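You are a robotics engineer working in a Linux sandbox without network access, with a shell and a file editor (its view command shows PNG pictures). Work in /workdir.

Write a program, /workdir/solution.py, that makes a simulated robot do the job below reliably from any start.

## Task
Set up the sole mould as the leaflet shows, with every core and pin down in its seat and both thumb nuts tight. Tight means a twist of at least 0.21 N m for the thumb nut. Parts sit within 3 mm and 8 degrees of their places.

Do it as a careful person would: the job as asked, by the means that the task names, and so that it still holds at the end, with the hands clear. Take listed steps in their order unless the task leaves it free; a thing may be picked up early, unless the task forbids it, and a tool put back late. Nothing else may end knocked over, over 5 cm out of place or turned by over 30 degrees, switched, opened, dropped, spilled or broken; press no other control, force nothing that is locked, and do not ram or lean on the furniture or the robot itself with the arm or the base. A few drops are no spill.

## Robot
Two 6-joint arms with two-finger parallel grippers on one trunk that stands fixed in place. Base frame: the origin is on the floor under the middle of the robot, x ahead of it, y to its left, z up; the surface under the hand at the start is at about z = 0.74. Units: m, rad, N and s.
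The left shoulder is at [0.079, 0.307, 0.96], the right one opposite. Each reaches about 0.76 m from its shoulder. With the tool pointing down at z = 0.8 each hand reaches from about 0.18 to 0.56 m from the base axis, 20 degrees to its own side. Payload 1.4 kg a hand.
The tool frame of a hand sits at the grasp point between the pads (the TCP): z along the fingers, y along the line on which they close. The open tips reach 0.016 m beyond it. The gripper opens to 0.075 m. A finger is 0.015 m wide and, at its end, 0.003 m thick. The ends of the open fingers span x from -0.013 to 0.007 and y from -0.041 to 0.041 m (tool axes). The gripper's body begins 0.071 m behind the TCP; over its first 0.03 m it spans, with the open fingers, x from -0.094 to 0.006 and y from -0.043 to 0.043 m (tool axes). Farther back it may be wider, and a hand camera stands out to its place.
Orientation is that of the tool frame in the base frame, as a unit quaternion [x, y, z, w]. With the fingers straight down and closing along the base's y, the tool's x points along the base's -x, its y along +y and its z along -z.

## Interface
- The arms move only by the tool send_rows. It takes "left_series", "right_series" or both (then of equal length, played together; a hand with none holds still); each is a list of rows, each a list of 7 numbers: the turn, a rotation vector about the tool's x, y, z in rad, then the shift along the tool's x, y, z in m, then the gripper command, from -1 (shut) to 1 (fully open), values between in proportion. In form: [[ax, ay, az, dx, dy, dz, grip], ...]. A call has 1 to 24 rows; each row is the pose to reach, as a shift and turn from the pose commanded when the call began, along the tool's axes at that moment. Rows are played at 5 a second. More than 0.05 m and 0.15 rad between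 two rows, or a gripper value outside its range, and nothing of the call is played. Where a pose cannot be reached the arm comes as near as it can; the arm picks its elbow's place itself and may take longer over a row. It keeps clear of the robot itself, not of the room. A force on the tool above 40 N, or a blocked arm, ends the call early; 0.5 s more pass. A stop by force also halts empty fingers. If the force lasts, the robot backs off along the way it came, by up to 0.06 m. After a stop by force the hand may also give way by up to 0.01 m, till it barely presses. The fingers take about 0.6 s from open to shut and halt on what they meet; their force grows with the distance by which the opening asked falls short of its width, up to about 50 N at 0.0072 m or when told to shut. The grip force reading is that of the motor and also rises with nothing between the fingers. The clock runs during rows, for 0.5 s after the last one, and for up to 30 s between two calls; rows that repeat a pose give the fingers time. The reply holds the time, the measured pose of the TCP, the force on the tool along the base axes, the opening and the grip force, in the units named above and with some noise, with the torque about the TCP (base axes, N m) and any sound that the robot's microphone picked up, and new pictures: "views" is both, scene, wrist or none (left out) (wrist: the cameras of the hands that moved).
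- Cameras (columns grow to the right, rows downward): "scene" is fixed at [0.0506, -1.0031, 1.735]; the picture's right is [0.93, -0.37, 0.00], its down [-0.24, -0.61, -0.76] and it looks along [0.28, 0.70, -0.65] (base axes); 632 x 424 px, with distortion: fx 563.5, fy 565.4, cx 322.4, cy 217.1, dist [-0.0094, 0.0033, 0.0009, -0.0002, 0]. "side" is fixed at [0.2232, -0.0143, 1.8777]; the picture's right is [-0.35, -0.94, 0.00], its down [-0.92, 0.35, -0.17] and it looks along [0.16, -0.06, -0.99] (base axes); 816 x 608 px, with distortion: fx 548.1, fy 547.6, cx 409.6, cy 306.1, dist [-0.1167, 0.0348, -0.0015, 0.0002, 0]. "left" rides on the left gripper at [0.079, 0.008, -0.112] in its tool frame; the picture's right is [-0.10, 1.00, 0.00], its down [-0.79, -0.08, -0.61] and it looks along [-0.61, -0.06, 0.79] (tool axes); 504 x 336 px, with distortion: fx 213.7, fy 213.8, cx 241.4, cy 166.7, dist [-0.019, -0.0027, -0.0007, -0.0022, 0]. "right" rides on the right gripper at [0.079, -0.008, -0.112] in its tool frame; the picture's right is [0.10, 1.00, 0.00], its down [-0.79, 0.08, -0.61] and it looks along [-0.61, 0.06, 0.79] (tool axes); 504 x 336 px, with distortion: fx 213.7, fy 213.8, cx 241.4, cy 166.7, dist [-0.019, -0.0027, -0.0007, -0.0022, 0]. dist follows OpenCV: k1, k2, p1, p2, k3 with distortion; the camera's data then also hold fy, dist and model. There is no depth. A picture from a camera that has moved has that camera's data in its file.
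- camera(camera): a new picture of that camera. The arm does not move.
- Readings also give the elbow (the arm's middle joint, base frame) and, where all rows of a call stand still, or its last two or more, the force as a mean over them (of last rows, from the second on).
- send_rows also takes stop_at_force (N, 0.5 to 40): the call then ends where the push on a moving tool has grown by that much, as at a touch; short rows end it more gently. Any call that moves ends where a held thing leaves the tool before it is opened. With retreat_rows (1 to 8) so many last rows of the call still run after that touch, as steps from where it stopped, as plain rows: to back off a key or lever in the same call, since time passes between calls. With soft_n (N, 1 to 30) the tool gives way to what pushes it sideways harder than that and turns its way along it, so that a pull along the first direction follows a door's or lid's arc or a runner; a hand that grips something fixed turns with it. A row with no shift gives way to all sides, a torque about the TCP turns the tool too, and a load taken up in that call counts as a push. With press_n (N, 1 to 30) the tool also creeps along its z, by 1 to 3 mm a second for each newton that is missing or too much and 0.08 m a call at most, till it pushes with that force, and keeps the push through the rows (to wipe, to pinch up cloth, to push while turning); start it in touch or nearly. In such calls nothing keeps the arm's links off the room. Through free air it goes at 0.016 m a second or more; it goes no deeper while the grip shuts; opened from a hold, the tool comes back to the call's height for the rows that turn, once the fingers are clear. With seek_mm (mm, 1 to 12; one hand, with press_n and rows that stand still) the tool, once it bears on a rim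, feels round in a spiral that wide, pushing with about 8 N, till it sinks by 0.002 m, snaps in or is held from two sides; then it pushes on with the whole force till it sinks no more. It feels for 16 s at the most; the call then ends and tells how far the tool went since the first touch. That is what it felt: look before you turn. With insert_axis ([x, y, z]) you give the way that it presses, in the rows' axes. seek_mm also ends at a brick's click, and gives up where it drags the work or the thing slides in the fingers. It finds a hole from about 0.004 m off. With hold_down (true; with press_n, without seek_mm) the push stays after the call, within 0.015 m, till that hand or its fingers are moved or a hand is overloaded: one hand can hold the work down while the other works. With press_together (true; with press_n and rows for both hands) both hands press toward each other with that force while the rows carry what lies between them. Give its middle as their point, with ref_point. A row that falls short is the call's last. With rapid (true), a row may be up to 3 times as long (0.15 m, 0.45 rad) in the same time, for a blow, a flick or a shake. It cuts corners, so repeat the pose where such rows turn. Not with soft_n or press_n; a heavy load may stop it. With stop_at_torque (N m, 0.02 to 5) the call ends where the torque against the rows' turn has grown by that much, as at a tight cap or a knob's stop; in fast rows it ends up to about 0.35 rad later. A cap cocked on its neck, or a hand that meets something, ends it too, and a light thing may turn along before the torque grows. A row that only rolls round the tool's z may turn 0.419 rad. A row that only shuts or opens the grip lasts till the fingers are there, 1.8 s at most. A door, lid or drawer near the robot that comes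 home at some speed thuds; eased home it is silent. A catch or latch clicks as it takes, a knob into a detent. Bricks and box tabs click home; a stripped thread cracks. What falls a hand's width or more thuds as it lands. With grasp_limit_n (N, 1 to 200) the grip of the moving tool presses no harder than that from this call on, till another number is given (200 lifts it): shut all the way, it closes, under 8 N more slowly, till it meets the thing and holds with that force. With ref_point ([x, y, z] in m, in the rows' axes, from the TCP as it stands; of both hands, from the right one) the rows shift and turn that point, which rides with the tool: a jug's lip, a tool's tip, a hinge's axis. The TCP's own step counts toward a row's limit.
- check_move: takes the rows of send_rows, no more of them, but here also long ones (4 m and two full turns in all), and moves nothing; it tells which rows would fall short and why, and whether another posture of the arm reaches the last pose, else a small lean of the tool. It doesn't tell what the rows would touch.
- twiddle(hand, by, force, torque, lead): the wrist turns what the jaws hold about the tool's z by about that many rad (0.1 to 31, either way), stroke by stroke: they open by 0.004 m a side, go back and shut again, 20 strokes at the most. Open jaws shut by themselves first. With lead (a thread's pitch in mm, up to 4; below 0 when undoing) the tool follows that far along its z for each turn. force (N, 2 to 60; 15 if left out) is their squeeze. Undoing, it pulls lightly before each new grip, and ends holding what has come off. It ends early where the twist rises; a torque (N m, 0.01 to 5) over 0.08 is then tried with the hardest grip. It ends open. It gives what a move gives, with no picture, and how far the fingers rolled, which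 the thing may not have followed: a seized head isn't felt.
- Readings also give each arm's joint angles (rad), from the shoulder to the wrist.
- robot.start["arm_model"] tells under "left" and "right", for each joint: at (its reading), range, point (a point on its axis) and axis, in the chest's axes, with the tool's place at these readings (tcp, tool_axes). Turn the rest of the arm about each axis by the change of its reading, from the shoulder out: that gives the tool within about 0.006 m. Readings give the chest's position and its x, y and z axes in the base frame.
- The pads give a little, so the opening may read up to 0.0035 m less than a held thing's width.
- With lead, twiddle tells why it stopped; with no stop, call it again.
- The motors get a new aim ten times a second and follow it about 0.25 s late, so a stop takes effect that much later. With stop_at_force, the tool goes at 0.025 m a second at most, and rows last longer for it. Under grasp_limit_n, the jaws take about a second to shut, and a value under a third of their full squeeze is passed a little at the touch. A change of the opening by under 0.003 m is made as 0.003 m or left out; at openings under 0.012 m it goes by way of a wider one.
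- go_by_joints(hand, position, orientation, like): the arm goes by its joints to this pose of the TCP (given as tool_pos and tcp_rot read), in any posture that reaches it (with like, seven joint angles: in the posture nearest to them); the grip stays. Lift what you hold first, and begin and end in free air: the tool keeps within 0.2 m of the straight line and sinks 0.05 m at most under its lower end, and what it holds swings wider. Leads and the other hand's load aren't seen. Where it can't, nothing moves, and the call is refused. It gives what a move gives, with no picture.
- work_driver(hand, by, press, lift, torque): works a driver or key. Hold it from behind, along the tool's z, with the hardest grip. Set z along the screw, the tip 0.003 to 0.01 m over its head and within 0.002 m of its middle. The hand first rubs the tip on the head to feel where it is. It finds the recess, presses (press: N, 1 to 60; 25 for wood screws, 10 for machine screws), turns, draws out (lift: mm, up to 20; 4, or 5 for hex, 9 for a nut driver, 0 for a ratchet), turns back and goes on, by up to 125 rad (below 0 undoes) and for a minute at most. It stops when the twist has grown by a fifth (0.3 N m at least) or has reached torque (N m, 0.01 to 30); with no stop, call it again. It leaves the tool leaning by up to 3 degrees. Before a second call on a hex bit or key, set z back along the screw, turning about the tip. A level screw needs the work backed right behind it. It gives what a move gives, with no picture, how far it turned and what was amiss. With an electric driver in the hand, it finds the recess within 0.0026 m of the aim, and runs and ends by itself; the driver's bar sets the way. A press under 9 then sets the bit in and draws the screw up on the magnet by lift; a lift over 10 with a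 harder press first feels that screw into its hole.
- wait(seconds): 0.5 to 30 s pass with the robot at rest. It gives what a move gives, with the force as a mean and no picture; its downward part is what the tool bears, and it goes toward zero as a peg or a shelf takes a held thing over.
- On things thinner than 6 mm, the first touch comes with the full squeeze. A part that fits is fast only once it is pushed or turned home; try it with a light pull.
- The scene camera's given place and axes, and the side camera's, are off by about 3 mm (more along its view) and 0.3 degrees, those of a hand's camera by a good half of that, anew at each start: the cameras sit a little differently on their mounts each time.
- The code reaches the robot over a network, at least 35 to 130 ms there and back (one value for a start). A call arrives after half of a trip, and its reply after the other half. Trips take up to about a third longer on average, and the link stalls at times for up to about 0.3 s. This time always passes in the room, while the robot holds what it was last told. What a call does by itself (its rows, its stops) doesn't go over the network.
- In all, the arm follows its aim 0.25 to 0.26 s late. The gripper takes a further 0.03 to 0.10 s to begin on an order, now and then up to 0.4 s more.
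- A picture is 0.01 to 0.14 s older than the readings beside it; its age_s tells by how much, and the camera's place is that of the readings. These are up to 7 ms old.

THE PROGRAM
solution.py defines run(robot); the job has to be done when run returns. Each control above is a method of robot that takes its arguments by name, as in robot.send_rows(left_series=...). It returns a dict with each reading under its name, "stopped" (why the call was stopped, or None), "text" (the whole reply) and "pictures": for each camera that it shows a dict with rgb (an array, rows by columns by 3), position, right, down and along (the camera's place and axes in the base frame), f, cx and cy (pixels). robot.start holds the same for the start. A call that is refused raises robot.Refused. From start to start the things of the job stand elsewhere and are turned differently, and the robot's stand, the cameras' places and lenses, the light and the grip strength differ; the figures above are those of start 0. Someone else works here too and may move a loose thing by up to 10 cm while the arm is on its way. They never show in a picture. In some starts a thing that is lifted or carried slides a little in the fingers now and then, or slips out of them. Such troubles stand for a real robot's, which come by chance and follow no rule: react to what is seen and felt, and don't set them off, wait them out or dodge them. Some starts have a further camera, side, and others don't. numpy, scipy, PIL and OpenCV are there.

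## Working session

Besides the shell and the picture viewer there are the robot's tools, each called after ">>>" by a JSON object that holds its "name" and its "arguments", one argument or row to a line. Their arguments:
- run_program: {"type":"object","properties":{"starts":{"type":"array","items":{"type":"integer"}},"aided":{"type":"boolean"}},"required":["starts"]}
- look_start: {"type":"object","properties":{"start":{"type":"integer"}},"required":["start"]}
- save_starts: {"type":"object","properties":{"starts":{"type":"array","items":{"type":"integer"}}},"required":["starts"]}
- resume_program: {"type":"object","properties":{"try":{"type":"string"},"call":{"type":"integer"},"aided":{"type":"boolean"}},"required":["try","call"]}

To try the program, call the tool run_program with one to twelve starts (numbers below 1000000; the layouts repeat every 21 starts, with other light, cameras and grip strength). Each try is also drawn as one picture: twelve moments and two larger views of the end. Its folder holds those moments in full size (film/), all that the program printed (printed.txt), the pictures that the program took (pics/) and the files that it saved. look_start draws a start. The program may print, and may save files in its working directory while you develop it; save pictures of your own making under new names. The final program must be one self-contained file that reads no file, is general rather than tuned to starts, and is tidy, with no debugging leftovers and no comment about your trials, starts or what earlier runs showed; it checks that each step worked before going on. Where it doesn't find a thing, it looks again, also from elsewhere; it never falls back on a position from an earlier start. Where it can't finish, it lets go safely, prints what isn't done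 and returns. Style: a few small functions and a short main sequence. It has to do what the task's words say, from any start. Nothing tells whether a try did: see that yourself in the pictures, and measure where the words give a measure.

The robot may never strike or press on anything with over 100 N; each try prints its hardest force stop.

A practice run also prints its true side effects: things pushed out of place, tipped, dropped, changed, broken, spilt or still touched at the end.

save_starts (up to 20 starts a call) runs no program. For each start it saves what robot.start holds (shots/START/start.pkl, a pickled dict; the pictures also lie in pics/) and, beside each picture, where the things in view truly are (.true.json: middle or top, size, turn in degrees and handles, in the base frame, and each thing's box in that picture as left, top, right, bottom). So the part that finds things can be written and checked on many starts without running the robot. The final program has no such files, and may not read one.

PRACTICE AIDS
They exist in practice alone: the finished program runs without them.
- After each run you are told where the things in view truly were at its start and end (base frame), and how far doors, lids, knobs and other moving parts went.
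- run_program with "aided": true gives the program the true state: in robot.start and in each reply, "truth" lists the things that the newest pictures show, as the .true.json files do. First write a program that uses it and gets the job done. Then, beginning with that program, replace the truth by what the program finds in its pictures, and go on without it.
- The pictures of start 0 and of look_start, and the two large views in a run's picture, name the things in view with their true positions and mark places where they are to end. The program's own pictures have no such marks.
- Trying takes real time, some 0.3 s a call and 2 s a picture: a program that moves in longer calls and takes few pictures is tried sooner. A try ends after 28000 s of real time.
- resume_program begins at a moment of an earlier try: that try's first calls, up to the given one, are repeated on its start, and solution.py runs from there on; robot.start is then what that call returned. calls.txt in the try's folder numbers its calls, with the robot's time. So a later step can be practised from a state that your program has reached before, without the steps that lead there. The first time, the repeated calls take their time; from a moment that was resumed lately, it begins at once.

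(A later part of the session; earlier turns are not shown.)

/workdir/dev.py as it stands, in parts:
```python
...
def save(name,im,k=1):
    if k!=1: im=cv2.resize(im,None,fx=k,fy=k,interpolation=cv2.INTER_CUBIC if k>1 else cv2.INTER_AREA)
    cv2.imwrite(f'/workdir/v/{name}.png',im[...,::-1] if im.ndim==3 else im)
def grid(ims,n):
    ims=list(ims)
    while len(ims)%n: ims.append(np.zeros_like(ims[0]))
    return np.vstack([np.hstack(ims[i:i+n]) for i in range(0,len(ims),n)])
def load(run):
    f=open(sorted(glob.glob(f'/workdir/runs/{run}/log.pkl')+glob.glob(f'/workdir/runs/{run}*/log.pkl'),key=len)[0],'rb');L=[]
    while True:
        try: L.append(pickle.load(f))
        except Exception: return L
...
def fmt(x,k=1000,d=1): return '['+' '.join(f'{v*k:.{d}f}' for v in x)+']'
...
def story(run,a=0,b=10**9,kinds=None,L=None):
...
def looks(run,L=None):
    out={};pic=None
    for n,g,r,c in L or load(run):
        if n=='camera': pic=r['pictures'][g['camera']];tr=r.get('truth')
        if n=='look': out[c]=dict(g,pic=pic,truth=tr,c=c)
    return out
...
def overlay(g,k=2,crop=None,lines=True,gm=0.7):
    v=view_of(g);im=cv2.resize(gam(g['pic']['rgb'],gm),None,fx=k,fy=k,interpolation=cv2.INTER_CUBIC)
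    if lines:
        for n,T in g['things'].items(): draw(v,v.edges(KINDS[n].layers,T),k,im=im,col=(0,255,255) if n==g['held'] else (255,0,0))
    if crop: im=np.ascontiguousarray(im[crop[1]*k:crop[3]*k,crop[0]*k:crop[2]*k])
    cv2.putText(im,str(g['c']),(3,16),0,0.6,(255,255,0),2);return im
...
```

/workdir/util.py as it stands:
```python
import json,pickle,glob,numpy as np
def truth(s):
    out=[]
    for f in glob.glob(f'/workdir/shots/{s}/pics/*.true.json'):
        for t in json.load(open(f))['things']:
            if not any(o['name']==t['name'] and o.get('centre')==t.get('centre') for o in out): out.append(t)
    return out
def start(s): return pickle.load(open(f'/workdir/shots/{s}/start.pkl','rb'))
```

```bash
cd /workdir; python3 - <<'E'
exec(open('dev.py').read())
L=load('023_start92');LK=looks('023_start92',L)
for c,g in LK.items():
    if 76<c<240:
        o=[o for o in g['truth'] or [] if 'heel' in o['name']]
        print(c,g['hand'],fmt(g['cam'][:3,3],1000,0),[(np.round(x['centre'],3).tolist(),x['yaw'],x['tilt']) for x in o if x['centre'][1]>0.2])
ims=[overlay(g,1) for c,g in LK.items() if 85<c<125][:12]
save('a',grid(ims,3))
story('023_start92',93,125,'option detect found',L)
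E
```

```text
77 left [410 24 860] [([0.477, 0.404, 0.75], -85.0, 0)]
80 left [410 24 909] [([0.477, 0.404, 0.75], -85.0, 0)]
82 left [403 404 946] [([0.477, 0.404, 0.75], -85.0, 0)]
84 left [403 404 903] [([0.477, 0.404, 0.75], -85.0, 0)]
86 left [402 403 875] [([0.477, 0.404, 0.75], -85.0, 0)]
88 left [402 403 875] [([0.477, 0.404, 0.751], -85.0, 0)]
90 left [403 403 896] [([0.478, 0.404, 0.772], -85.0, 0)]
95 left [444 483 949] [([0.48, 0.408, 0.759], -89.0, 90)]
97 left [395 382 954] [([0.48, 0.408, 0.759], -89.0, 90)]
99 left [504 307 950] [([0.48, 0.408, 0.759], -89.0, 90)]
102 left [613 431 966] [([0.48, 0.408, 0.759], -89.0, 90)]
104 left [464 356 929] [([0.48, 0.408, 0.759], -89.0, 90)]
106 left [616 338 965] [([0.48, 0.408, 0.759], -89.0, 90)]
108 left [431 488 949] [([0.48, 0.408, 0.759], -89.0, 90)]
110 left [382 387 955] [([0.48, 0.408, 0.759], -89.0, 90)]
112 left [492 313 951] [([0.48, 0.408, 0.759], -89.0, 90)]
114 left [440 483 953] [([0.48, 0.408, 0.759], -89.0, 90)]
116 left [391 380 955] [([0.48, 0.408, 0.759], -89.0, 90)]
118 left [500 306 950] [([0.48, 0.408, 0.759], -89.0, 90)]
121 left [616 456 965] [([0.48, 0.408, 0.759], -89.0, 90)]
123 left [467 378 928] [([0.48, 0.408, 0.759], -89.0, 90)]
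125 left [598 390 966] [([0.48, 0.408, 0.759], -89.0, 90)]
127 left [593 468 966] [([0.48, 0.408, 0.759], -89.0, 90)]
129 left [448 391 931] [([0.48, 0.408, 0.759], -89.0, 90)]
131 left [607 353 958] [([0.48, 0.408, 0.759], -89.0, 90)]
135 left [442 489 951] [([0.48, 0.408, 0.759], -89.0, 90)]
137 left [391 389 955] [([0.48, 0.408, 0.759], -89.0, 90)]
139 left [500 315 951] [([0.48, 0.408, 0.759], -89.0, 90)]
143 left [441 517 952] [([0.48, 0.408, 0.759], -89.0, 90)]
145 left [392 416 954] [([0.48, 0.408, 0.759], -89.0, 90)]
147 left [501 341 950] [([0.48, 0.408, 0.759], -89.0, 90)]
149 left [453 488 953] [([0.48, 0.408, 0.759], -89.0, 90)]
151 left [404 386 955] [([0.48, 0.408, 0.759], -89.0, 90)]
153 left [514 313 950] [([0.48, 0.408, 0.759], -89.0, 90)]
156 left [613 433 965] [([0.48, 0.408, 0.759], -89.0, 90)]
158 left [463 357 928] [([0.48, 0.408, 0.759], -89.0, 90)]
160 left [614 338 964] [([0.48, 0.408, 0.759], -89.0, 90)]
163 left [645 300 972] [([0.48, 0.408, 0.759], -89.0, 90)]
165 left [475 283 915] [([0.48, 0.408, 0.759], -89.0, 90)]
167 left [622 259 974] [([0.48, 0.408, 0.759], -89.0, 90)]
169 left [531 393 954] [([0.48, 0.408, 0.759], -89.0, 90)]
171 left [434 306 942] [([0.48, 0.408, 0.759], -89.0, 90)]
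173 left [543 209 952] [([0.48, 0.408, 0.759], -89.0, 90)]
175 left [538 434 942] [([0.48, 0.408, 0.759], -89.0, 90)]
177 left [449 328 941] [([0.48, 0.408, 0.759], -89.0, 90)]
179 left [559 230 952] [([0.48, 0.408, 0.759], -89.0, 90)]
181 left [596 118 969] [([0.48, 0.408, 0.759], -89.0, 90)]
183 left [476 92 883] [([0.48, 0.408, 0.759], -89.0, 90)]
185 left [496 -29 958] [([0.48, 0.408, 0.759], -89.0, 90)]
188 right [596 -351 982] [([0.48, 0.408, 0.759], -89.0, 90)]
190 right [471 -339 915] [([0.48, 0.408, 0.759], -89.0, 90)]
192 right [588 -370 985] [([0.48, 0.408, 0.759], -89.0, 90)]
194 right [606 -292 970] [([0.48, 0.408, 0.759], -89.0, 90)]
196 right [458 -342 928] [([0.48, 0.408, 0.759], -89.0, 90)]
198 right [610 -405 974] [([0.48, 0.408, 0.759], -89.0, 90)]
201 right [598 -348 980] [([0.48, 0.408, 0.759], -89.0, 90)]
203 right [457 -358 917] [([0.48, 0.408, 0.759], -89.0, 90)]
205 right [573 -389 983] [([0.48, 0.408, 0.759], -89.0, 90)]
208 left [380 369 951] [([0.48, 0.408, 0.759], -89.0, 90)]
210 left [312 283 955] [([0.48, 0.408, 0.759], -89.0, 90)]
212 left [398 183 952] [([0.48, 0.408, 0.759], -89.0, 90)]
214 left [536 407 953] [([0.48, 0.408, 0.759], -89.0, 90)]
216 left [441 321 941] [([0.48, 0.408, 0.759], -89.0, 90)]
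218 left [552 223 952] [([0.48, 0.408, 0.759], -89.0, 90)]
220 left [457 79 949] [([0.48, 0.408, 0.759], -89.0, 90)]
222 left [345 69 954] [([0.48, 0.408, 0.759], -89.0, 90)]
224 left [335 -61 948] [([0.48, 0.408, 0.759], -89.0, 90)]
227 right [405 -270 957] [([0.48, 0.408, 0.759], -89.0, 90)]
229 right [304 -353 950] [([0.48, 0.408, 0.759], -89.0, 90)]
231 right [384 -455 956] [([0.48, 0.408, 0.759], -89.0, 90)]
233 right [607 -288 968] [([0.48, 0.408, 0.759], -89.0, 90)]
235 right [457 -341 928] [([0.48, 0.408, 0.759], -89.0, 90)]
237 right [611 -404 975] [([0.48, 0.408, 0.759], -89.0, 90)]
99 detect thing=right heel core T=[558.5 323.6 760.0] yaw 178 tilt 0.0 score=0.52
99 detect thing=right heel core T=[559.3 322.4 781.0] yaw -96 tilt 180.0 score=0.642
99 detect thing=right heel core T=[560.1 321.8 781.0] yaw -103 tilt 180.0 score=0.549
99 detect thing=right heel core T=[558.8 323.0 760.0] yaw -8 tilt 0.0 score=0.434
99 detect thing=right heel core T=[559.7 321.9 781.0] yaw -2 tilt 180.0 score=0.502
99 detect thing=right heel core T=[558.5 323.6 760.0] yaw 178 tilt 0.0 score=0.488
99 detect thing=right heel core T=[566.3 328.6 781.0] yaw 167 tilt 180.0 score=0.482
99 detect thing=right heel core T=[558.6 323.6 760.0] yaw 177 tilt 0.0 score=0.49
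99 detect thing=right heel core T=[558.5 323.6 760.0] yaw 177 tilt 0.0 score=0.502
99 detect thing=right heel core T=[558.5 323.6 760.0] yaw 177 tilt 0.0 score=0.498
99 detect thing=right heel core T=[477.9 399.0 740.0] yaw -87 tilt 0.0 score=0.509
99 detect thing=right heel core T=[490.7 399.9 740.0] yaw 94 tilt 0.0 score=0.518
99 detect thing=right heel core T=[595.0 428.9 740.0] yaw 173 tilt 0.0 score=0.513
99 detect thing=right heel core T=[558.6 326.2 760.0] yaw 82 tilt 0.0 score=0.61
99 detect thing=right heel core T=[558.5 323.6 760.0] yaw 178 tilt 0.0 score=0.502
99 detect thing=right heel core T=[601.6 407.1 740.0] yaw 172 tilt 0.0 score=0.586
99 detect thing=right heel core T=[596.2 421.1 740.0] yaw 151 tilt 0.0 score=0.573
99 detect thing=right heel core T=[601.5 407.1 740.0] yaw 173 tilt 0.0 score=0.582
99 detect thing=right heel core T=[605.7 406.3 761.0] yaw -145 tilt 180.0 score=0.507
99 detect thing=right heel core T=[596.1 421.2 740.0] yaw 151 tilt 0.0 score=0.58
99 detect thing=right heel core T=[481.0 410.0 761.0] yaw 99 tilt 180.0 score=0.449
99 detect thing=right heel core T=[481.0 410.0 761.0] yaw 99 tilt 180.0 score=0.449
99 detect thing=right heel core T=[481.0 410.0 761.0] yaw 99 tilt 180.0 score=0.449
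99 detect thing=right heel core T=[605.8 406.4 761.0] yaw -146 tilt 180.0 score=0.515
99 detect thing=right heel core T=[481.0 410.0 761.0] yaw 99 tilt 180.0 score=0.448
99 detect thing=right heel core T=[481.0 410.0 761.0] yaw 99 tilt 180.0 score=0.448
99 detect thing=right heel core T=[481.0 410.0 761.0] yaw 99 tilt 180.0 score=0.448
99 detect thing=right heel core T=[481.0 410.0 761.0] yaw 99 tilt 180.0 score=0.448
99 detect thing=right heel core T=[481.0 410.0 761.0] yaw 99 tilt 180.0 score=0.445
99 detect thing=right heel core T=[603.3 405.6 740.0] yaw -2 tilt 0.0 score=0.555
99 detect thing=right heel core T=[604.5 407.7 761.0] yaw -107 tilt 180.0 score=0.535
99 detect thing=right heel core T=[604.4 407.7 761.0] yaw -107 tilt 180.0 score=0.525
99 detect thing=right heel core T=[595.7 414.1 758.3] yaw 160 tilt 90.0 score=0.529
99 detect thing=right heel core T=[587.7 392.2 758.3] yaw -20 tilt 90.0 score=0.556
99 detect thing=right heel core T=[587.9 392.2 758.3] yaw -21 tilt 90.0 score=0.526
99 detect thing=right heel core T=[587.8 392.1 758.3] yaw -20 tilt 90.0 score=0.531
99 detect thing=right heel core T=[595.8 414.1 758.3] yaw 159 tilt 90.0 score=0.538
99 detect thing=right heel core T=[587.7 392.1 758.3] yaw -20 tilt 90.0 score=0.535
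99 detect thing=right heel core T=[595.1 437.5 758.3] yaw 163 tilt 90.0 score=0.544
99 detect thing=right heel core T=[492.4 406.3 758.3] yaw 88 tilt 90.0 score=0.519
99 detect thing=right heel core T=[492.4 406.3 758.3] yaw 88 tilt 90.0 score=0.519
99 detect thing=right heel core T=[492.4 406.3 758.3] yaw 88 tilt 90.0 score=0.519
99 detect thing=right heel core T=[604.0 414.6 761.0] yaw -0 tilt 180.0 score=0.443
99 detect thing=right heel core T=[602.0 407.4 740.0] yaw 73 tilt 0.0 score=0.543
99 detect thing=right heel core T=[601.9 407.6 740.0] yaw 75 tilt 0.0 score=0.514
99 detect thing=right heel core T=[479.8 409.6 740.0] yaw -81 tilt 0.0 score=0.451
99 detect thing=right heel core T=[553.7 313.7 760.0] yaw 87 tilt 0.0 score=0.47
99 detect thing=right heel core T=[553.8 313.8 760.0] yaw 86 tilt 0.0 score=0.45
99 detect thing=right heel core T=[591.0 386.9 758.3] yaw -8 tilt 90.0 score=0.683
99 detect thing=right heel core T=[591.0 386.9 758.3] yaw -8 tilt 90.0 score=0.683
99 detect thing=right heel core T=[591.0 386.9 758.3] yaw -8 tilt 90.0 score=0.683
99 detect thing=right heel core T=[591.1 386.9 758.3] yaw -8 tilt 90.0 score=0.689
99 detect thing=right heel core T=[594.2 410.1 758.3] yaw 172 tilt 90.0 score=0.682
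99 detect thing=right heel core T=[603.8 400.7 761.0] yaw 174 tilt 180.0 score=0.516
99 detect thing=right heel core T=[467.3 412.7 758.3] yaw -90 tilt 90.0 score=0.696
99 detect thing=right heel core T=[491.0 412.7 758.3] yaw 90 tilt 90.0 score=0.699
99 detect thing=right heel core T=[491.0 412.7 758.3] yaw 90 tilt 90.0 score=0.693
99 detect thing=right heel core T=[467.3 412.7 758.3] yaw -90 tilt 90.0 score=0.695
99 detect thing=right heel core T=[591.0 386.9 758.3] yaw -8 tilt 90.0 score=0.693
99 detect thing=right heel core T=[572.7 410.8 758.3] yaw -96 tilt 90.0 score=0.646
99 detect thing=right heel core T=[603.9 412.9 740.0] yaw 175 tilt 0.0 score=0.548
99 detect thing=right heel core T=[572.7 410.9 758.3] yaw -96 tilt 90.0 score=0.629
99 detect thing=right heel core T=[603.7 400.6 761.0] yaw 174 tilt 180.0 score=0.509
99 detect thing=right heel core T=[573.7 418.6 758.3] yaw -96 tilt 90.0 score=0.592
99 detect thing=right heel core T=[573.7 418.6 758.3] yaw -96 tilt 90.0 score=0.592
99 detect thing=right heel core T=[573.7 418.6 758.3] yaw -96 tilt 90.0 score=0.592
99 detect thing=right heel core T=[597.2 416.2 758.3] yaw 84 tilt 90.0 score=0.593
99 detect thing=right heel core T=[597.2 416.2 758.3] yaw 84 tilt 90.0 score=0.593
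99 detect thing=right heel core T=[597.2 416.2 758.3] yaw 84 tilt 90.0 score=0.593
99 detect thing=right heel core T=[573.7 418.5 758.3] yaw -95 tilt 90.0 score=0.578
99 detect thing=right heel core T=[573.7 418.5 758.3] yaw -95 tilt 90.0 score=0.578
99 detect thing=right heel core T=[573.7 418.5 758.3] yaw -95 tilt 90.0 score=0.578
99 detect thing=right heel core T=[597.2 416.1 758.3] yaw 84 tilt 90.0 score=0.6
99 detect thing=right heel core T=[597.2 416.1 758.3] yaw 84 tilt 90.0 score=0.6
99 detect thing=right heel core T=[597.2 416.1 758.3] yaw 84 tilt 90.0 score=0.6
99 detect thing=right heel core T=[593.2 399.6 740.0] yaw -7 tilt 0.0 score=0.541
99 detect thing=right heel core T=[595.1 412.7 740.0] yaw -6 tilt 0.0 score=0.526
99 detect thing=right heel core T=[487.0 413.3 740.0] yaw 90 tilt 0.0 score=0.507
99 detect thing=right heel core T=[592.9 400.1 740.0] yaw -7 tilt 0.0 score=0.498
99 option thing=right heel core T=[526.4 -121.4 766.0] yaw -90 tilt 0.0 spot=plate scores=[-580.0 -580.0 -580.0] lengths=[0.0 0.0 0.0] free=0
99 option thing=right heel core T=[559.3 322.4 781.0] yaw -96 tilt 180.0 spot=None scores=[59.9 -252.1 -1092.8] lengths=[118.2 68.7 110.5] free=0
99 option thing=right heel core T=[553.5 318.4 781.8] yaw -85 tilt 161.0 spot=None scores=[-210.4 -233.1 -629.7] lengths=[115.8 67.2 132.1] free=0.12
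99 option thing=right heel core T=[558.6 326.2 760.0] yaw 82 tilt 0.0 spot=None scores=[-51.9 -562.9 -362.2] lengths=[150.7 46.3 225.3] free=0
99 option thing=right heel core T=[555.7 326.0 760.4] yaw 73 tilt 6.9 spot=None scores=[-196.9 -588.6 -541.5] lengths=[151.1 48.3 224.0] free=0.12
99 option thing=right heel core T=[560.1 321.8 781.0] yaw -103 tilt 180.0 spot=None scores=[-19.9 -344.2 -1048.9] lengths=[118.2 68.4 107.1] free=0
99 option thing=right heel core T=[490.7 399.9 740.0] yaw 94 tilt 0.0 spot=None scores=[-161.8 -489.4 -495.4] lengths=[188.1 184.1 187.5] free=0
99 option thing=right heel core T=[489.2 400.6 744.5] yaw 93 tilt 8.9 spot=None scores=[-319.1 -657.0 -451.1] lengths=[192.3 187.0 186.5] free=0.12
99 option thing=right heel core T=[595.0 428.9 740.0] yaw 173 tilt 0.0 spot=None scores=[-164.3 -220.4 -484.0] lengths=[181.6 135.0 201.3] free=0
99 option thing=right heel core T=[599.7 420.9 737.8] yaw 171 tilt 21.7 spot=None scores=[-213.3 -313.5 -341.5] lengths=[176.6 129.2 187.3] free=0.12
99 option thing=right heel core T=[477.9 399.0 740.0] yaw -87 tilt 0.0 spot=None scores=[-142.2 -374.2 -568.1] lengths=[189.7 185.9 186.2] free=0
99 option thing=right heel core T=[479.2 408.6 754.3] yaw -77 tilt 26.9 spot=None scores=[-203.7 -284.3 -558.8] lengths=[156.3 152.8 150.2] free=0.12
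99 option thing=right heel core T=[558.5 323.6 760.0] yaw 178 tilt 0.0 spot=None scores=[-74.0 -413.6 -346.7] lengths=[148.9 88.6 189.4] free=0
99 option thing=right heel core T=[556.3 326.5 763.0] yaw -178 tilt 13.0 spot=None scores=[-293.1 -445.3 -507.0] lengths=[144.4 87.1 193.4] free=0.12
99 option thing=right heel core T=[558.5 323.6 760.0] yaw 178 tilt 0.0 spot=None scores=[-63.2 -414.2 -350.9] lengths=[149.0 88.6 189.4] free=0
99 option thing=right heel core T=[556.4 326.3 762.9] yaw -178 tilt 12.7 spot=None scores=[-269.3 -447.0 -505.7] lengths=[144.5 87.1 193.4] free=0.12
99 option thing=right heel core T=[601.6 407.1 740.0] yaw 172 tilt 0.0 spot=None scores=[-328.1 -90.8 -370.6] lengths=[124.4 134.2 211.3] free=0
99 option thing=right heel core T=[606.7 416.4 744.2] yaw 172 tilt 38.2 spot=None scores=[-240.9 -299.0 -259.9] lengths=[88.8 109.8 161.1] free=0.12
99 option thing=right heel core T=[601.5 407.1 740.0] yaw 173 tilt 0.0 spot=None scores=[-324.9 -101.2 -369.2] lengths=[124.4 134.2 211.1] free=0
99 option thing=right heel core T=[605.9 416.8 744.5] yaw 174 tilt 38.4 spot=None scores=[-279.5 -304.8 -272.5] lengths=[88.6 109.8 160.8] free=0.12
99 option thing=right heel core T=[596.1 421.2 740.0] yaw 151 tilt 0.0 spot=None scores=[-144.6 -56.3 -275.8] lengths=[168.0 136.3 203.0] free=0
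99 option thing=right heel core T=[599.8 421.5 736.8] yaw 153 tilt 3.1 spot=None scores=[-270.5 -205.9 -364.6] lengths=[172.7 132.9 199.4] free=0.12
99 option thing=right heel core T=[596.2 421.1 740.0] yaw 151 tilt 0.0 spot=None scores=[-213.4 -48.1 -278.2] lengths=[214.9 136.3 203.0] free=0
99 option thing=right heel core T=[599.8 421.2 737.0] yaw 152 tilt 3.5 spot=None scores=[-256.7 -198.1 -362.2] lengths=[170.8 132.8 199.3] free=0.12
99 option thing=right heel core T=[587.7 392.2 758.3] yaw -20 tilt 90.0 spot=None scores=[-442.4 -48.6 -236.9] lengths=[66.6 104.6 162.0] free=0
99 option thing=right heel core T=[595.3 392.8 751.0] yaw -11 tilt 91.3 spot=None scores=[-150.3 -228.2 -260.6] lengths=[65.9 100.5 158.4] free=0.12
99 option thing=right heel core T=[603.3 405.6 740.0] yaw -2 tilt 0.0 spot=None scores=[-329.2 -157.9 -321.9] lengths=[138.6 133.1 214.6] free=0
99 option thing=right heel core T=[599.8 406.3 744.0] yaw 16 tilt 16.6 spot=None scores=[-232.7 -238.9 -390.4] lengths=[123.1 124.7 204.5] free=0.12
< truncated lines 181-580 >
...ing=right heel core T=[592.1 420.0 740.0] yaw 83 tilt 0.0 spot=None scores=[-258.5 -146.2 -208.6] lengths=[177.9 136.1 199.1] free=0
118 option thing=right heel core T=[596.7 422.1 740.1] yaw 69 tilt 20.4 spot=None scores=[-372.3 -101.6 -405.6] lengths=[152.5 133.5 205.0] free=0.12
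118 option thing=right heel core T=[593.1 421.2 740.0] yaw -11 tilt 0.0 spot=None scores=[-264.7 -54.7 -213.8] lengths=[176.5 134.1 198.1] free=0
118 option thing=right heel core T=[598.1 422.0 738.3] yaw -3 tilt 12.2 spot=None scores=[-263.6 -219.3 -182.7] lengths=[175.5 129.5 191.2] free=0.12
118 option thing=right heel core T=[595.6 421.1 740.0] yaw 156 tilt 0.0 spot=None scores=[-146.8 -33.4 -255.4] lengths=[174.0 134.3 203.3] free=0
118 option thing=right heel core T=[598.7 422.0 737.5] yaw 150 tilt 2.2 spot=None scores=[-239.3 -219.1 -366.3] lengths=[171.0 131.9 200.3] free=0.12
118 option thing=right heel core T=[595.8 421.2 740.0] yaw 156 tilt 0.0 spot=None scores=[-125.5 -47.8 -253.1] lengths=[174.1 134.3 203.4] free=0
118 option thing=right heel core T=[599.3 422.0 737.2] yaw 153 tilt 1.6 spot=None scores=[-252.7 -192.6 -357.5] lengths=[171.0 131.8 200.1] free=0.12
118 option thing=right heel core T=[594.5 420.7 761.0] yaw -97 tilt 180.0 spot=None scores=[-203.9 -77.0 -175.0] lengths=[139.0 107.5 154.4] free=0
118 option thing=right heel core T=[589.5 422.2 763.1] yaw -99 tilt 168.2 spot=None scores=[-303.3 -49.1 -270.4] lengths=[140.6 109.4 154.5] free=0.12
118 option thing=right heel core T=[587.5 392.3 758.3] yaw -19 tilt 90.0 spot=None scores=[-529.9 -17.0 -252.4] lengths=[78.9 103.4 162.6] free=0
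118 option thing=right heel core T=[591.1 393.0 753.6] yaw -14 tilt 78.9 spot=None scores=[-299.4 -251.8 -198.2] lengths=[68.0 100.9 156.6] free=0.12
118 option thing=right heel core T=[592.9 421.0 740.0] yaw -13 tilt 0.0 spot=None scores=[-234.6 -49.6 -217.2] lengths=[176.6 134.1 198.0] free=0
118 option thing=right heel core T=[598.1 422.0 738.3] yaw -3 tilt 12.1 spot=None scores=[-249.3 -212.9 -200.0] lengths=[175.6 129.5 191.3] free=0.12
118 option thing=right heel core T=[590.5 387.6 758.3] yaw -7 tilt 90.0 spot=None scores=[-664.0 -129.6 66.9] lengths=[44.7 100.9 162.1] free=0
118 option thing=right heel core T=[585.3 383.5 766.2] yaw -8 tilt 84.4 spot=None scores=[-645.0 -312.3 -64.4] lengths=[44.7 104.6 166.4] free=0.12
118 option thing=right heel core T=[590.5 387.6 758.3] yaw -7 tilt 90.0 spot=None scores=[-664.0 -129.6 66.9] lengths=[44.7 100.9 162.1] free=0
118 option thing=right heel core T=[585.3 383.5 766.2] yaw -8 tilt 84.4 spot=None scores=[-645.0 -312.3 -64.4] lengths=[44.7 104.6 166.4] free=0.12
118 option thing=right heel core T=[590.5 387.6 758.3] yaw -7 tilt 90.0 spot=None scores=[-664.0 -129.6 66.9] lengths=[44.7 100.9 162.1] free=0
118 option thing=right heel core T=[585.3 383.5 766.2] yaw -8 tilt 84.4 spot=None scores=[-645.0 -312.3 -64.4] lengths=[44.7 104.6 166.4] free=0.12
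118 option thing=right heel core T=[590.5 387.7 758.3] yaw -7 tilt 90.0 spot=None scores=[-650.9 -116.8 68.4] lengths=[41.7 100.9 162.2] free=0
118 option thing=right heel core T=[585.7 383.5 766.2] yaw -7 tilt 85.5 spot=None scores=[-647.1 -353.3 -17.9] lengths=[45.6 104.6 166.9] free=0.12
118 option thing=right heel core T=[590.5 387.6 758.3] yaw -7 tilt 90.0 spot=None scores=[-662.2 -135.3 67.5] lengths=[44.0 101.0 162.1] free=0
118 option thing=right heel core T=[585.4 383.4 766.3] yaw -8 tilt 84.6 spot=None scores=[-566.9 -339.1 -31.2] lengths=[44.8 104.7 166.6] free=0.12
118 option thing=right heel core T=[590.4 387.6 758.3] yaw -7 tilt 90.0 spot=None scores=[-1021.9 -128.7 69.1] lengths=[44.3 100.9 162.1] free=0
118 option thing=right heel core T=[585.1 383.3 766.3] yaw -8 tilt 83.8 spot=None scores=[-586.1 -329.3 -62.4] lengths=[44.0 104.7 165.9] free=0.12
118 option thing=right heel core T=[593.4 411.1 758.3] yaw 173 tilt 90.0 spot=None scores=[-376.4 -146.8 67.5] lengths=[55.8 101.1 162.2] free=0
118 option thing=right heel core T=[593.4 411.1 758.3] yaw 173 tilt 90.0 spot=None scores=[-372.4 -120.2 71.5] lengths=[55.8 100.9 162.2] free=0
125 detect thing=right heel core T=[585.3 325.5 760.0] yaw 114 tilt 0.0 score=0.449
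125 detect thing=right heel core T=[585.4 325.3 760.0] yaw 113 tilt 0.0 score=0.432
125 detect thing=right heel core T=[475.0 404.0 740.0] yaw 82 tilt 0.0 score=0.564
125 detect thing=right heel core T=[476.4 405.3 740.0] yaw -11 tilt 0.0 score=0.448
125 detect thing=right heel core T=[585.2 325.7 760.0] yaw 116 tilt 0.0 score=0.442
125 detect thing=right heel core T=[560.0 320.5 760.0] yaw -93 tilt 0.0 score=0.577
125 detect thing=right heel core T=[564.9 320.7 760.0] yaw 85 tilt 0.0 score=0.52
125 detect thing=right heel core T=[565.1 321.4 760.0] yaw 85 tilt 0.0 score=0.533
125 detect thing=right heel core T=[567.8 320.2 778.3] yaw 85 tilt 90.0 score=0.588
125 detect thing=right heel core T=[565.1 321.4 760.0] yaw 86 tilt 0.0 score=0.534
125 detect thing=right heel core T=[571.7 422.3 758.3] yaw -97 tilt 90.0 score=0.617
125 detect thing=right heel core T=[545.4 322.2 778.3] yaw -95 tilt 90.0 score=0.573
125 detect thing=right heel core T=[562.4 339.7 778.3] yaw 177 tilt 90.0 score=0.478
125 detect thing=right heel core T=[561.4 316.5 778.3] yaw -3 tilt 90.0 score=0.486
125 detect thing=right heel core T=[562.4 339.7 778.3] yaw 177 tilt 90.0 score=0.483
125 detect thing=right heel core T=[561.9 330.3 778.3] yaw 178 tilt 90.0 score=0.534
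125 detect thing=right heel core T=[561.4 316.5 778.3] yaw -3 tilt 90.0 score=0.49
125 detect thing=right heel core T=[562.5 339.7 778.3] yaw 177 tilt 90.0 score=0.481
125 detect thing=right heel core T=[565.2 321.4 760.0] yaw 85 tilt 0.0 score=0.525
125 detect thing=right heel core T=[564.5 320.1 760.0] yaw 85 tilt 0.0 score=0.533
125 detect thing=right heel core T=[584.1 422.2 761.0] yaw 82 tilt 180.0 score=0.571
125 detect thing=right heel core T=[561.0 306.9 778.3] yaw -2 tilt 90.0 score=0.531
125 detect thing=right heel core T=[564.4 320.1 760.0] yaw 85 tilt 0.0 score=0.535
125 detect thing=right heel core T=[567.9 320.2 778.3] yaw 85 tilt 90.0 score=0.568
125 detect thing=right heel core T=[584.1 422.2 761.0] yaw 82 tilt 180.0 score=0.577
125 detect thing=right heel core T=[561.0 306.9 778.3] yaw -2 tilt 90.0 score=0.534
125 detect thing=right heel core T=[567.9 320.2 778.3] yaw 85 tilt 90.0 score=0.559
125 detect thing=right heel core T=[545.4 322.3 778.3] yaw -95 tilt 90.0 score=0.567
125 detect thing=right heel core T=[559.9 316.0 760.0] yaw 86 tilt 0.0 score=0.542
125 detect thing=right heel core T=[601.3 418.6 758.3] yaw 83 tilt 90.0 score=0.537
125 detect thing=right heel core T=[564.5 320.1 760.0] yaw 85 tilt 0.0 score=0.539
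125 detect thing=right heel core T=[563.2 313.8 781.0] yaw -106 tilt 180.0 score=0.441
125 detect thing=right heel core T=[582.4 421.5 740.0] yaw -98 tilt 0.0 score=0.598
125 detect thing=right heel core T=[565.8 314.0 781.0] yaw -94 tilt 180.0 score=0.474
125 detect thing=right heel core T=[545.4 322.2 778.3] yaw -95 tilt 90.0 score=0.567
125 detect thing=right heel core T=[580.0 412.4 740.0] yaw -97 tilt 0.0 score=0.514
125 detect thing=right heel core T=[559.7 312.1 760.0] yaw -3 tilt 0.0 score=0.579
125 detect thing=right heel core T=[564.3 320.0 760.0] yaw 85 tilt 0.0 score=0.558
125 detect thing=right heel core T=[560.4 318.3 760.0] yaw 176 tilt 0.0 score=0.562
125 detect thing=right heel core T=[548.7 321.2 760.0] yaw -94 tilt 0.0 score=0.538
125 detect thing=right heel core T=[560.5 321.0 778.3] yaw -92 tilt 90.0 score=0.468
125 detect thing=right heel core T=[560.5 321.0 778.3] yaw -92 tilt 90.0 score=0.468
125 detect thing=right heel core T=[583.3 320.4 778.3] yaw 88 tilt 90.0 score=0.472
125 detect thing=right heel core T=[560.5 321.1 778.3] yaw -92 tilt 90.0 score=0.474
125 detect thing=right heel core T=[560.5 321.1 778.3] yaw -92 tilt 90.0 score=0.475
125 detect thing=right heel core T=[574.7 318.6 778.3] yaw -2 tilt 90.0 score=0.515
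125 detect thing=right heel core T=[574.7 318.6 778.3] yaw -2 tilt 90.0 score=0.515
125 detect thing=right heel core T=[574.7 318.7 778.3] yaw -2 tilt 90.0 score=0.514
125 detect thing=right heel core T=[582.0 317.3 778.3] yaw -1 tilt 90.0 score=0.495
125 detect thing=right heel core T=[582.0 317.3 778.3] yaw -1 tilt 90.0 score=0.495
125 detect thing=right heel core T=[582.5 341.1 778.3] yaw 179 tilt 90.0 score=0.434
125 detect thing=right heel core T=[582.6 341.1 778.3] yaw 178 tilt 90.0 score=0.47
125 detect thing=right heel core T=[582.6 341.1 778.3] yaw 178 tilt 90.0 score=0.47
125 detect thing=right heel core T=[476.3 409.7 740.0] yaw 82 tilt 0.0 score=0.557
125 option thing=right heel core T=[526.7 -121.3 766.0] yaw -90 tilt 0.0 spot=plate scores=[-580.0 -580.0 -580.0] lengths=[0.0 0.0 0.0] free=0
125 option thing=right heel core T=[475.0 404.0 740.0] yaw 82 tilt 0.0 spot=None scores=[-105.5 -580.0 -377.9] lengths=[175.0 0.0 148.7] free=0
125 option thing=right heel core T=[477.2 406.4 751.6] yaw 86 tilt 24.5 spot=None scores=[-143.1 -700.0 -328.8] lengths=[167.8 60.2 157.7] free=0.12
125 option thing=right heel core T=[585.3 325.5 760.0] yaw 114 tilt 0.0 spot=None scores=[-128.7 -452.9 -457.1] lengths=[171.5 235.6 93.1] free=0
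125 option thing=right heel core T=[586.0 318.7 760.2] yaw 98 tilt 20.0 spot=None scores=[-312.9 -561.0 -383.6] lengths=[166.1 240.1 102.7] free=0.12
125 option thing=right heel core T=[476.4 405.3 740.0] yaw -11 tilt 0.0 spot=None scores=[-256.5 -580.0 -307.1] lengths=[176.4 27.6 141.4] free=0
125 option thing=right heel core T=[491.1 406.9 758.7] yaw -14 tilt 14.0 spot=None scores=[-290.3 -682.5 -406.0] lengths=[155.3 104.9 150.3] free=0.12
125 option thing=right heel core T=[585.2 325.7 760.0] yaw 116 tilt 0.0 spot=None scores=[-117.5 -437.9 -436.2] lengths=[171.5 235.7 95.6] free=0
125 option thing=right heel core T=[585.7 318.6 760.3] yaw 98 tilt 19.7 spot=None scores=[-339.8 -556.1 -382.5] lengths=[166.1 240.5 100.5] free=0.12
125 option thing=right heel core T=[585.4 325.3 760.0] yaw 113 tilt 0.0 spot=None scores=[-127.8 -453.8 -452.5] lengths=[171.5 235.5 93.1] free=0
125 option thing=right heel core T=[585.8 318.6 760.0] yaw 99 tilt 19.4 spot=None scores=[-334.5 -564.0 -395.7] lengths=[165.7 240.1 100.3] free=0.12
125 option thing=right heel core T=[567.8 320.2 778.3] yaw 85 tilt 90.0 spot=None scores=[-476.5 -73.3 -318.7] lengths=[93.0 204.2 53.4] free=0
125 option thing=right heel core T=[574.8 316.2 766.9] yaw 84 tilt 74.1 spot=None scores=[-388.7 -219.6 -467.9] lengths=[99.2 201.9 56.6] free=0.12
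125 option thing=right heel core T=[559.7 312.1 760.0] yaw -3 tilt 0.0 spot=None scores=[-301.8 -177.9 -381.3] lengths=[128.6 269.1 53.1] free=0
125 option thing=right heel core T=[559.1 310.6 760.6] yaw -6 tilt 13.6 spot=None scores=[-436.1 -120.9 -514.7] lengths=[142.8 265.3 54.5] free=0.12
125 option thing=right heel core T=[560.0 320.5 760.0] yaw -93 tilt 0.0 spot=None scores=[-356.4 -49.7 -375.2] lengths=[144.6 263.3 65.7] free=0
125 option thing=right heel core T=[563.9 318.9 755.4] yaw -86 tilt 9.0 spot=None scores=[-435.4 -250.0 -473.9] lengths=[156.6 256.0 66.2] free=0.12
125 option thing=right heel core T=[545.4 322.2 778.3] yaw -95 tilt 90.0 spot=None scores=[-651.4 -67.0 -317.4] lengths=[94.4 204.0 53.4] free=0
125 option thing=right heel core T=[552.1 318.8 773.2] yaw -96 tilt 103.9 spot=None scores=[-375.5 -193.0 -475.3] lengths=[99.4 201.6 56.2] free=0.12
125 option thing=right heel core T=[567.9 320.2 778.3] yaw 85 tilt 90.0 spot=None scores=[-485.8 -67.2 -294.5] lengths=[93.0 204.1 53.4] free=0
125 option thing=right heel core T=[574.9 315.9 766.5] yaw 84 tilt 73.4 spot=None scores=[-410.0 -205.0 -487.9] lengths=[99.4 201.9 58.6] free=0.12
125 option thing=right heel core T=[545.4 322.3 778.3] yaw -95 tilt 90.0 spot=None scores=[-639.0 -70.9 -294.0] lengths=[94.4 204.1 53.4] free=0
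125 option thing=right heel core T=[552.2 318.8 773.1] yaw -96 tilt 104.0 spot=None scores=[-382.9 -195.0 -493.0] lengths=[99.3 201.5 56.1] free=0.12
125 option thing=right heel core T=[545.4 322.2 778.3] yaw -95 tilt 90.0 spot=None scores=[-650.4 -59.4 -312.1] lengths=[94.4 204.0 53.4] free=0
125 option thing=right heel core T=[552.8 318.7 773.1] yaw -96 tilt 106.0 spot=None scores=[-402.0 -199.1 -462.4] lengths=[99.3 201.8 58.7] free=0.12
125 option thing=right heel core T=[571.7 422.3 758.3] yaw -97 tilt 90.0 spot=None scores=[-216.2 36.0 -236.5] lengths=[129.4 146.1 126.3] free=0
125 option thing=right heel core T=[571.6 418.1 769.1] yaw -100 tilt 101.8 spot=None scores=[-344.2 -94.9 -279.2] lengths=[137.3 155.9 132.4] free=0.12
125 option thing=right heel core T=[476.3 409.7 740.0] yaw 82 tilt 0.0 spot=None scores=[-341.2 -580.0 -153.5] lengths=[175.0 0.0 148.7] free=0
125 option thing=right heel core T=[477.7 407.5 753.2] yaw 84 tilt 26.4 spot=None scores=[50.4 -687.1 -161.8] lengths=[122.0 66.8 113.5] free=0.12
125 option thing=right heel core T=[574.7 318.6 778.3] yaw -2 tilt 90.0 spot=None scores=[-108.4 -376.9 -68.6] lengths=[131.6 174.3 82.4] free=0
125 option thing=right heel core T=[579.3 311.7 768.3] yaw -11 tilt 82.7 spot=None scores=[-440.9 -429.7 -368.1] lengths=[129.9 166.5 83.2] free=0.12
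125 option thing=right heel core T=[574.7 318.6 778.3] yaw -2 tilt 90.0 spot=None scores=[-108.4 -376.9 -68.6] lengths=[131.6 174.3 82.4] free=0
125 option thing=right heel core T=[579.3 311.7 768.3] yaw -11 tilt 82.7 spot=None scores=[-440.9 -429.7 -368.1] lengths=[129.9 166.5 83.2] free=0.12
125 option thing=right heel core T=[574.7 318.7 778.3] yaw -2 tilt 90.0 spot=None scores=[-112.9 -388.1 -65.4] lengths=[131.6 174.2 82.4] free=0
125 option thing=right heel core T=[580.1 311.6 767.2] yaw -10 tilt 84.4 spot=None scores=[-356.2 -339.6 -313.0] lengths=[128.8 166.3 83.6] free=0.12
125 option thing=right heel core T=[582.0 317.3 778.3] yaw -1 tilt 90.0 spot=None scores=[-399.7 -445.8 -270.8] lengths=[131.5 169.3 85.9] free=0
125 option thing=right heel core T=[579.6 313.9 777.2] yaw -5 tilt 88.2 spot=None scores=[-459.2 -541.5 -355.4] lengths=[132.4 168.0 87.1] free=0.12
125 option thing=right heel core T=[582.0 317.3 778.3] yaw -1 tilt 90.0 spot=None scores=[-399.7 -445.8 -270.8] lengths=[131.5 169.3 85.9] free=0
125 option thing=right heel core T=[579.6 313.9 777.2] yaw -5 tilt 88.2 spot=None scores=[-459.2 -541.5 -355.4] lengths=[132.4 168.0 87.1] free=0.12
125 option thing=right heel core T=[582.6 341.1 778.3] yaw 178 tilt 90.0 spot=None scores=[-693.4 -486.3 -244.0] lengths=[131.2 169.0 85.8] free=0
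125 option thing=right heel core T=[577.5 340.6 784.9] yaw -178 tilt 92.2 spot=None scores=[-624.5 -556.5 -390.3] lengths=[130.4 168.5 86.7] free=0.12
125 option thing=right heel core T=[582.6 341.1 778.3] yaw 178 tilt 90.0 spot=None scores=[-693.4 -486.3 -244.0] lengths=[131.2 169.0 85.8] free=0
125 option thing=right heel core T=[577.5 340.6 784.9] yaw -178 tilt 92.2 spot=None scores=[-624.5 -556.5 -390.3] lengths=[130.4 168.5 86.7] free=0.12
```

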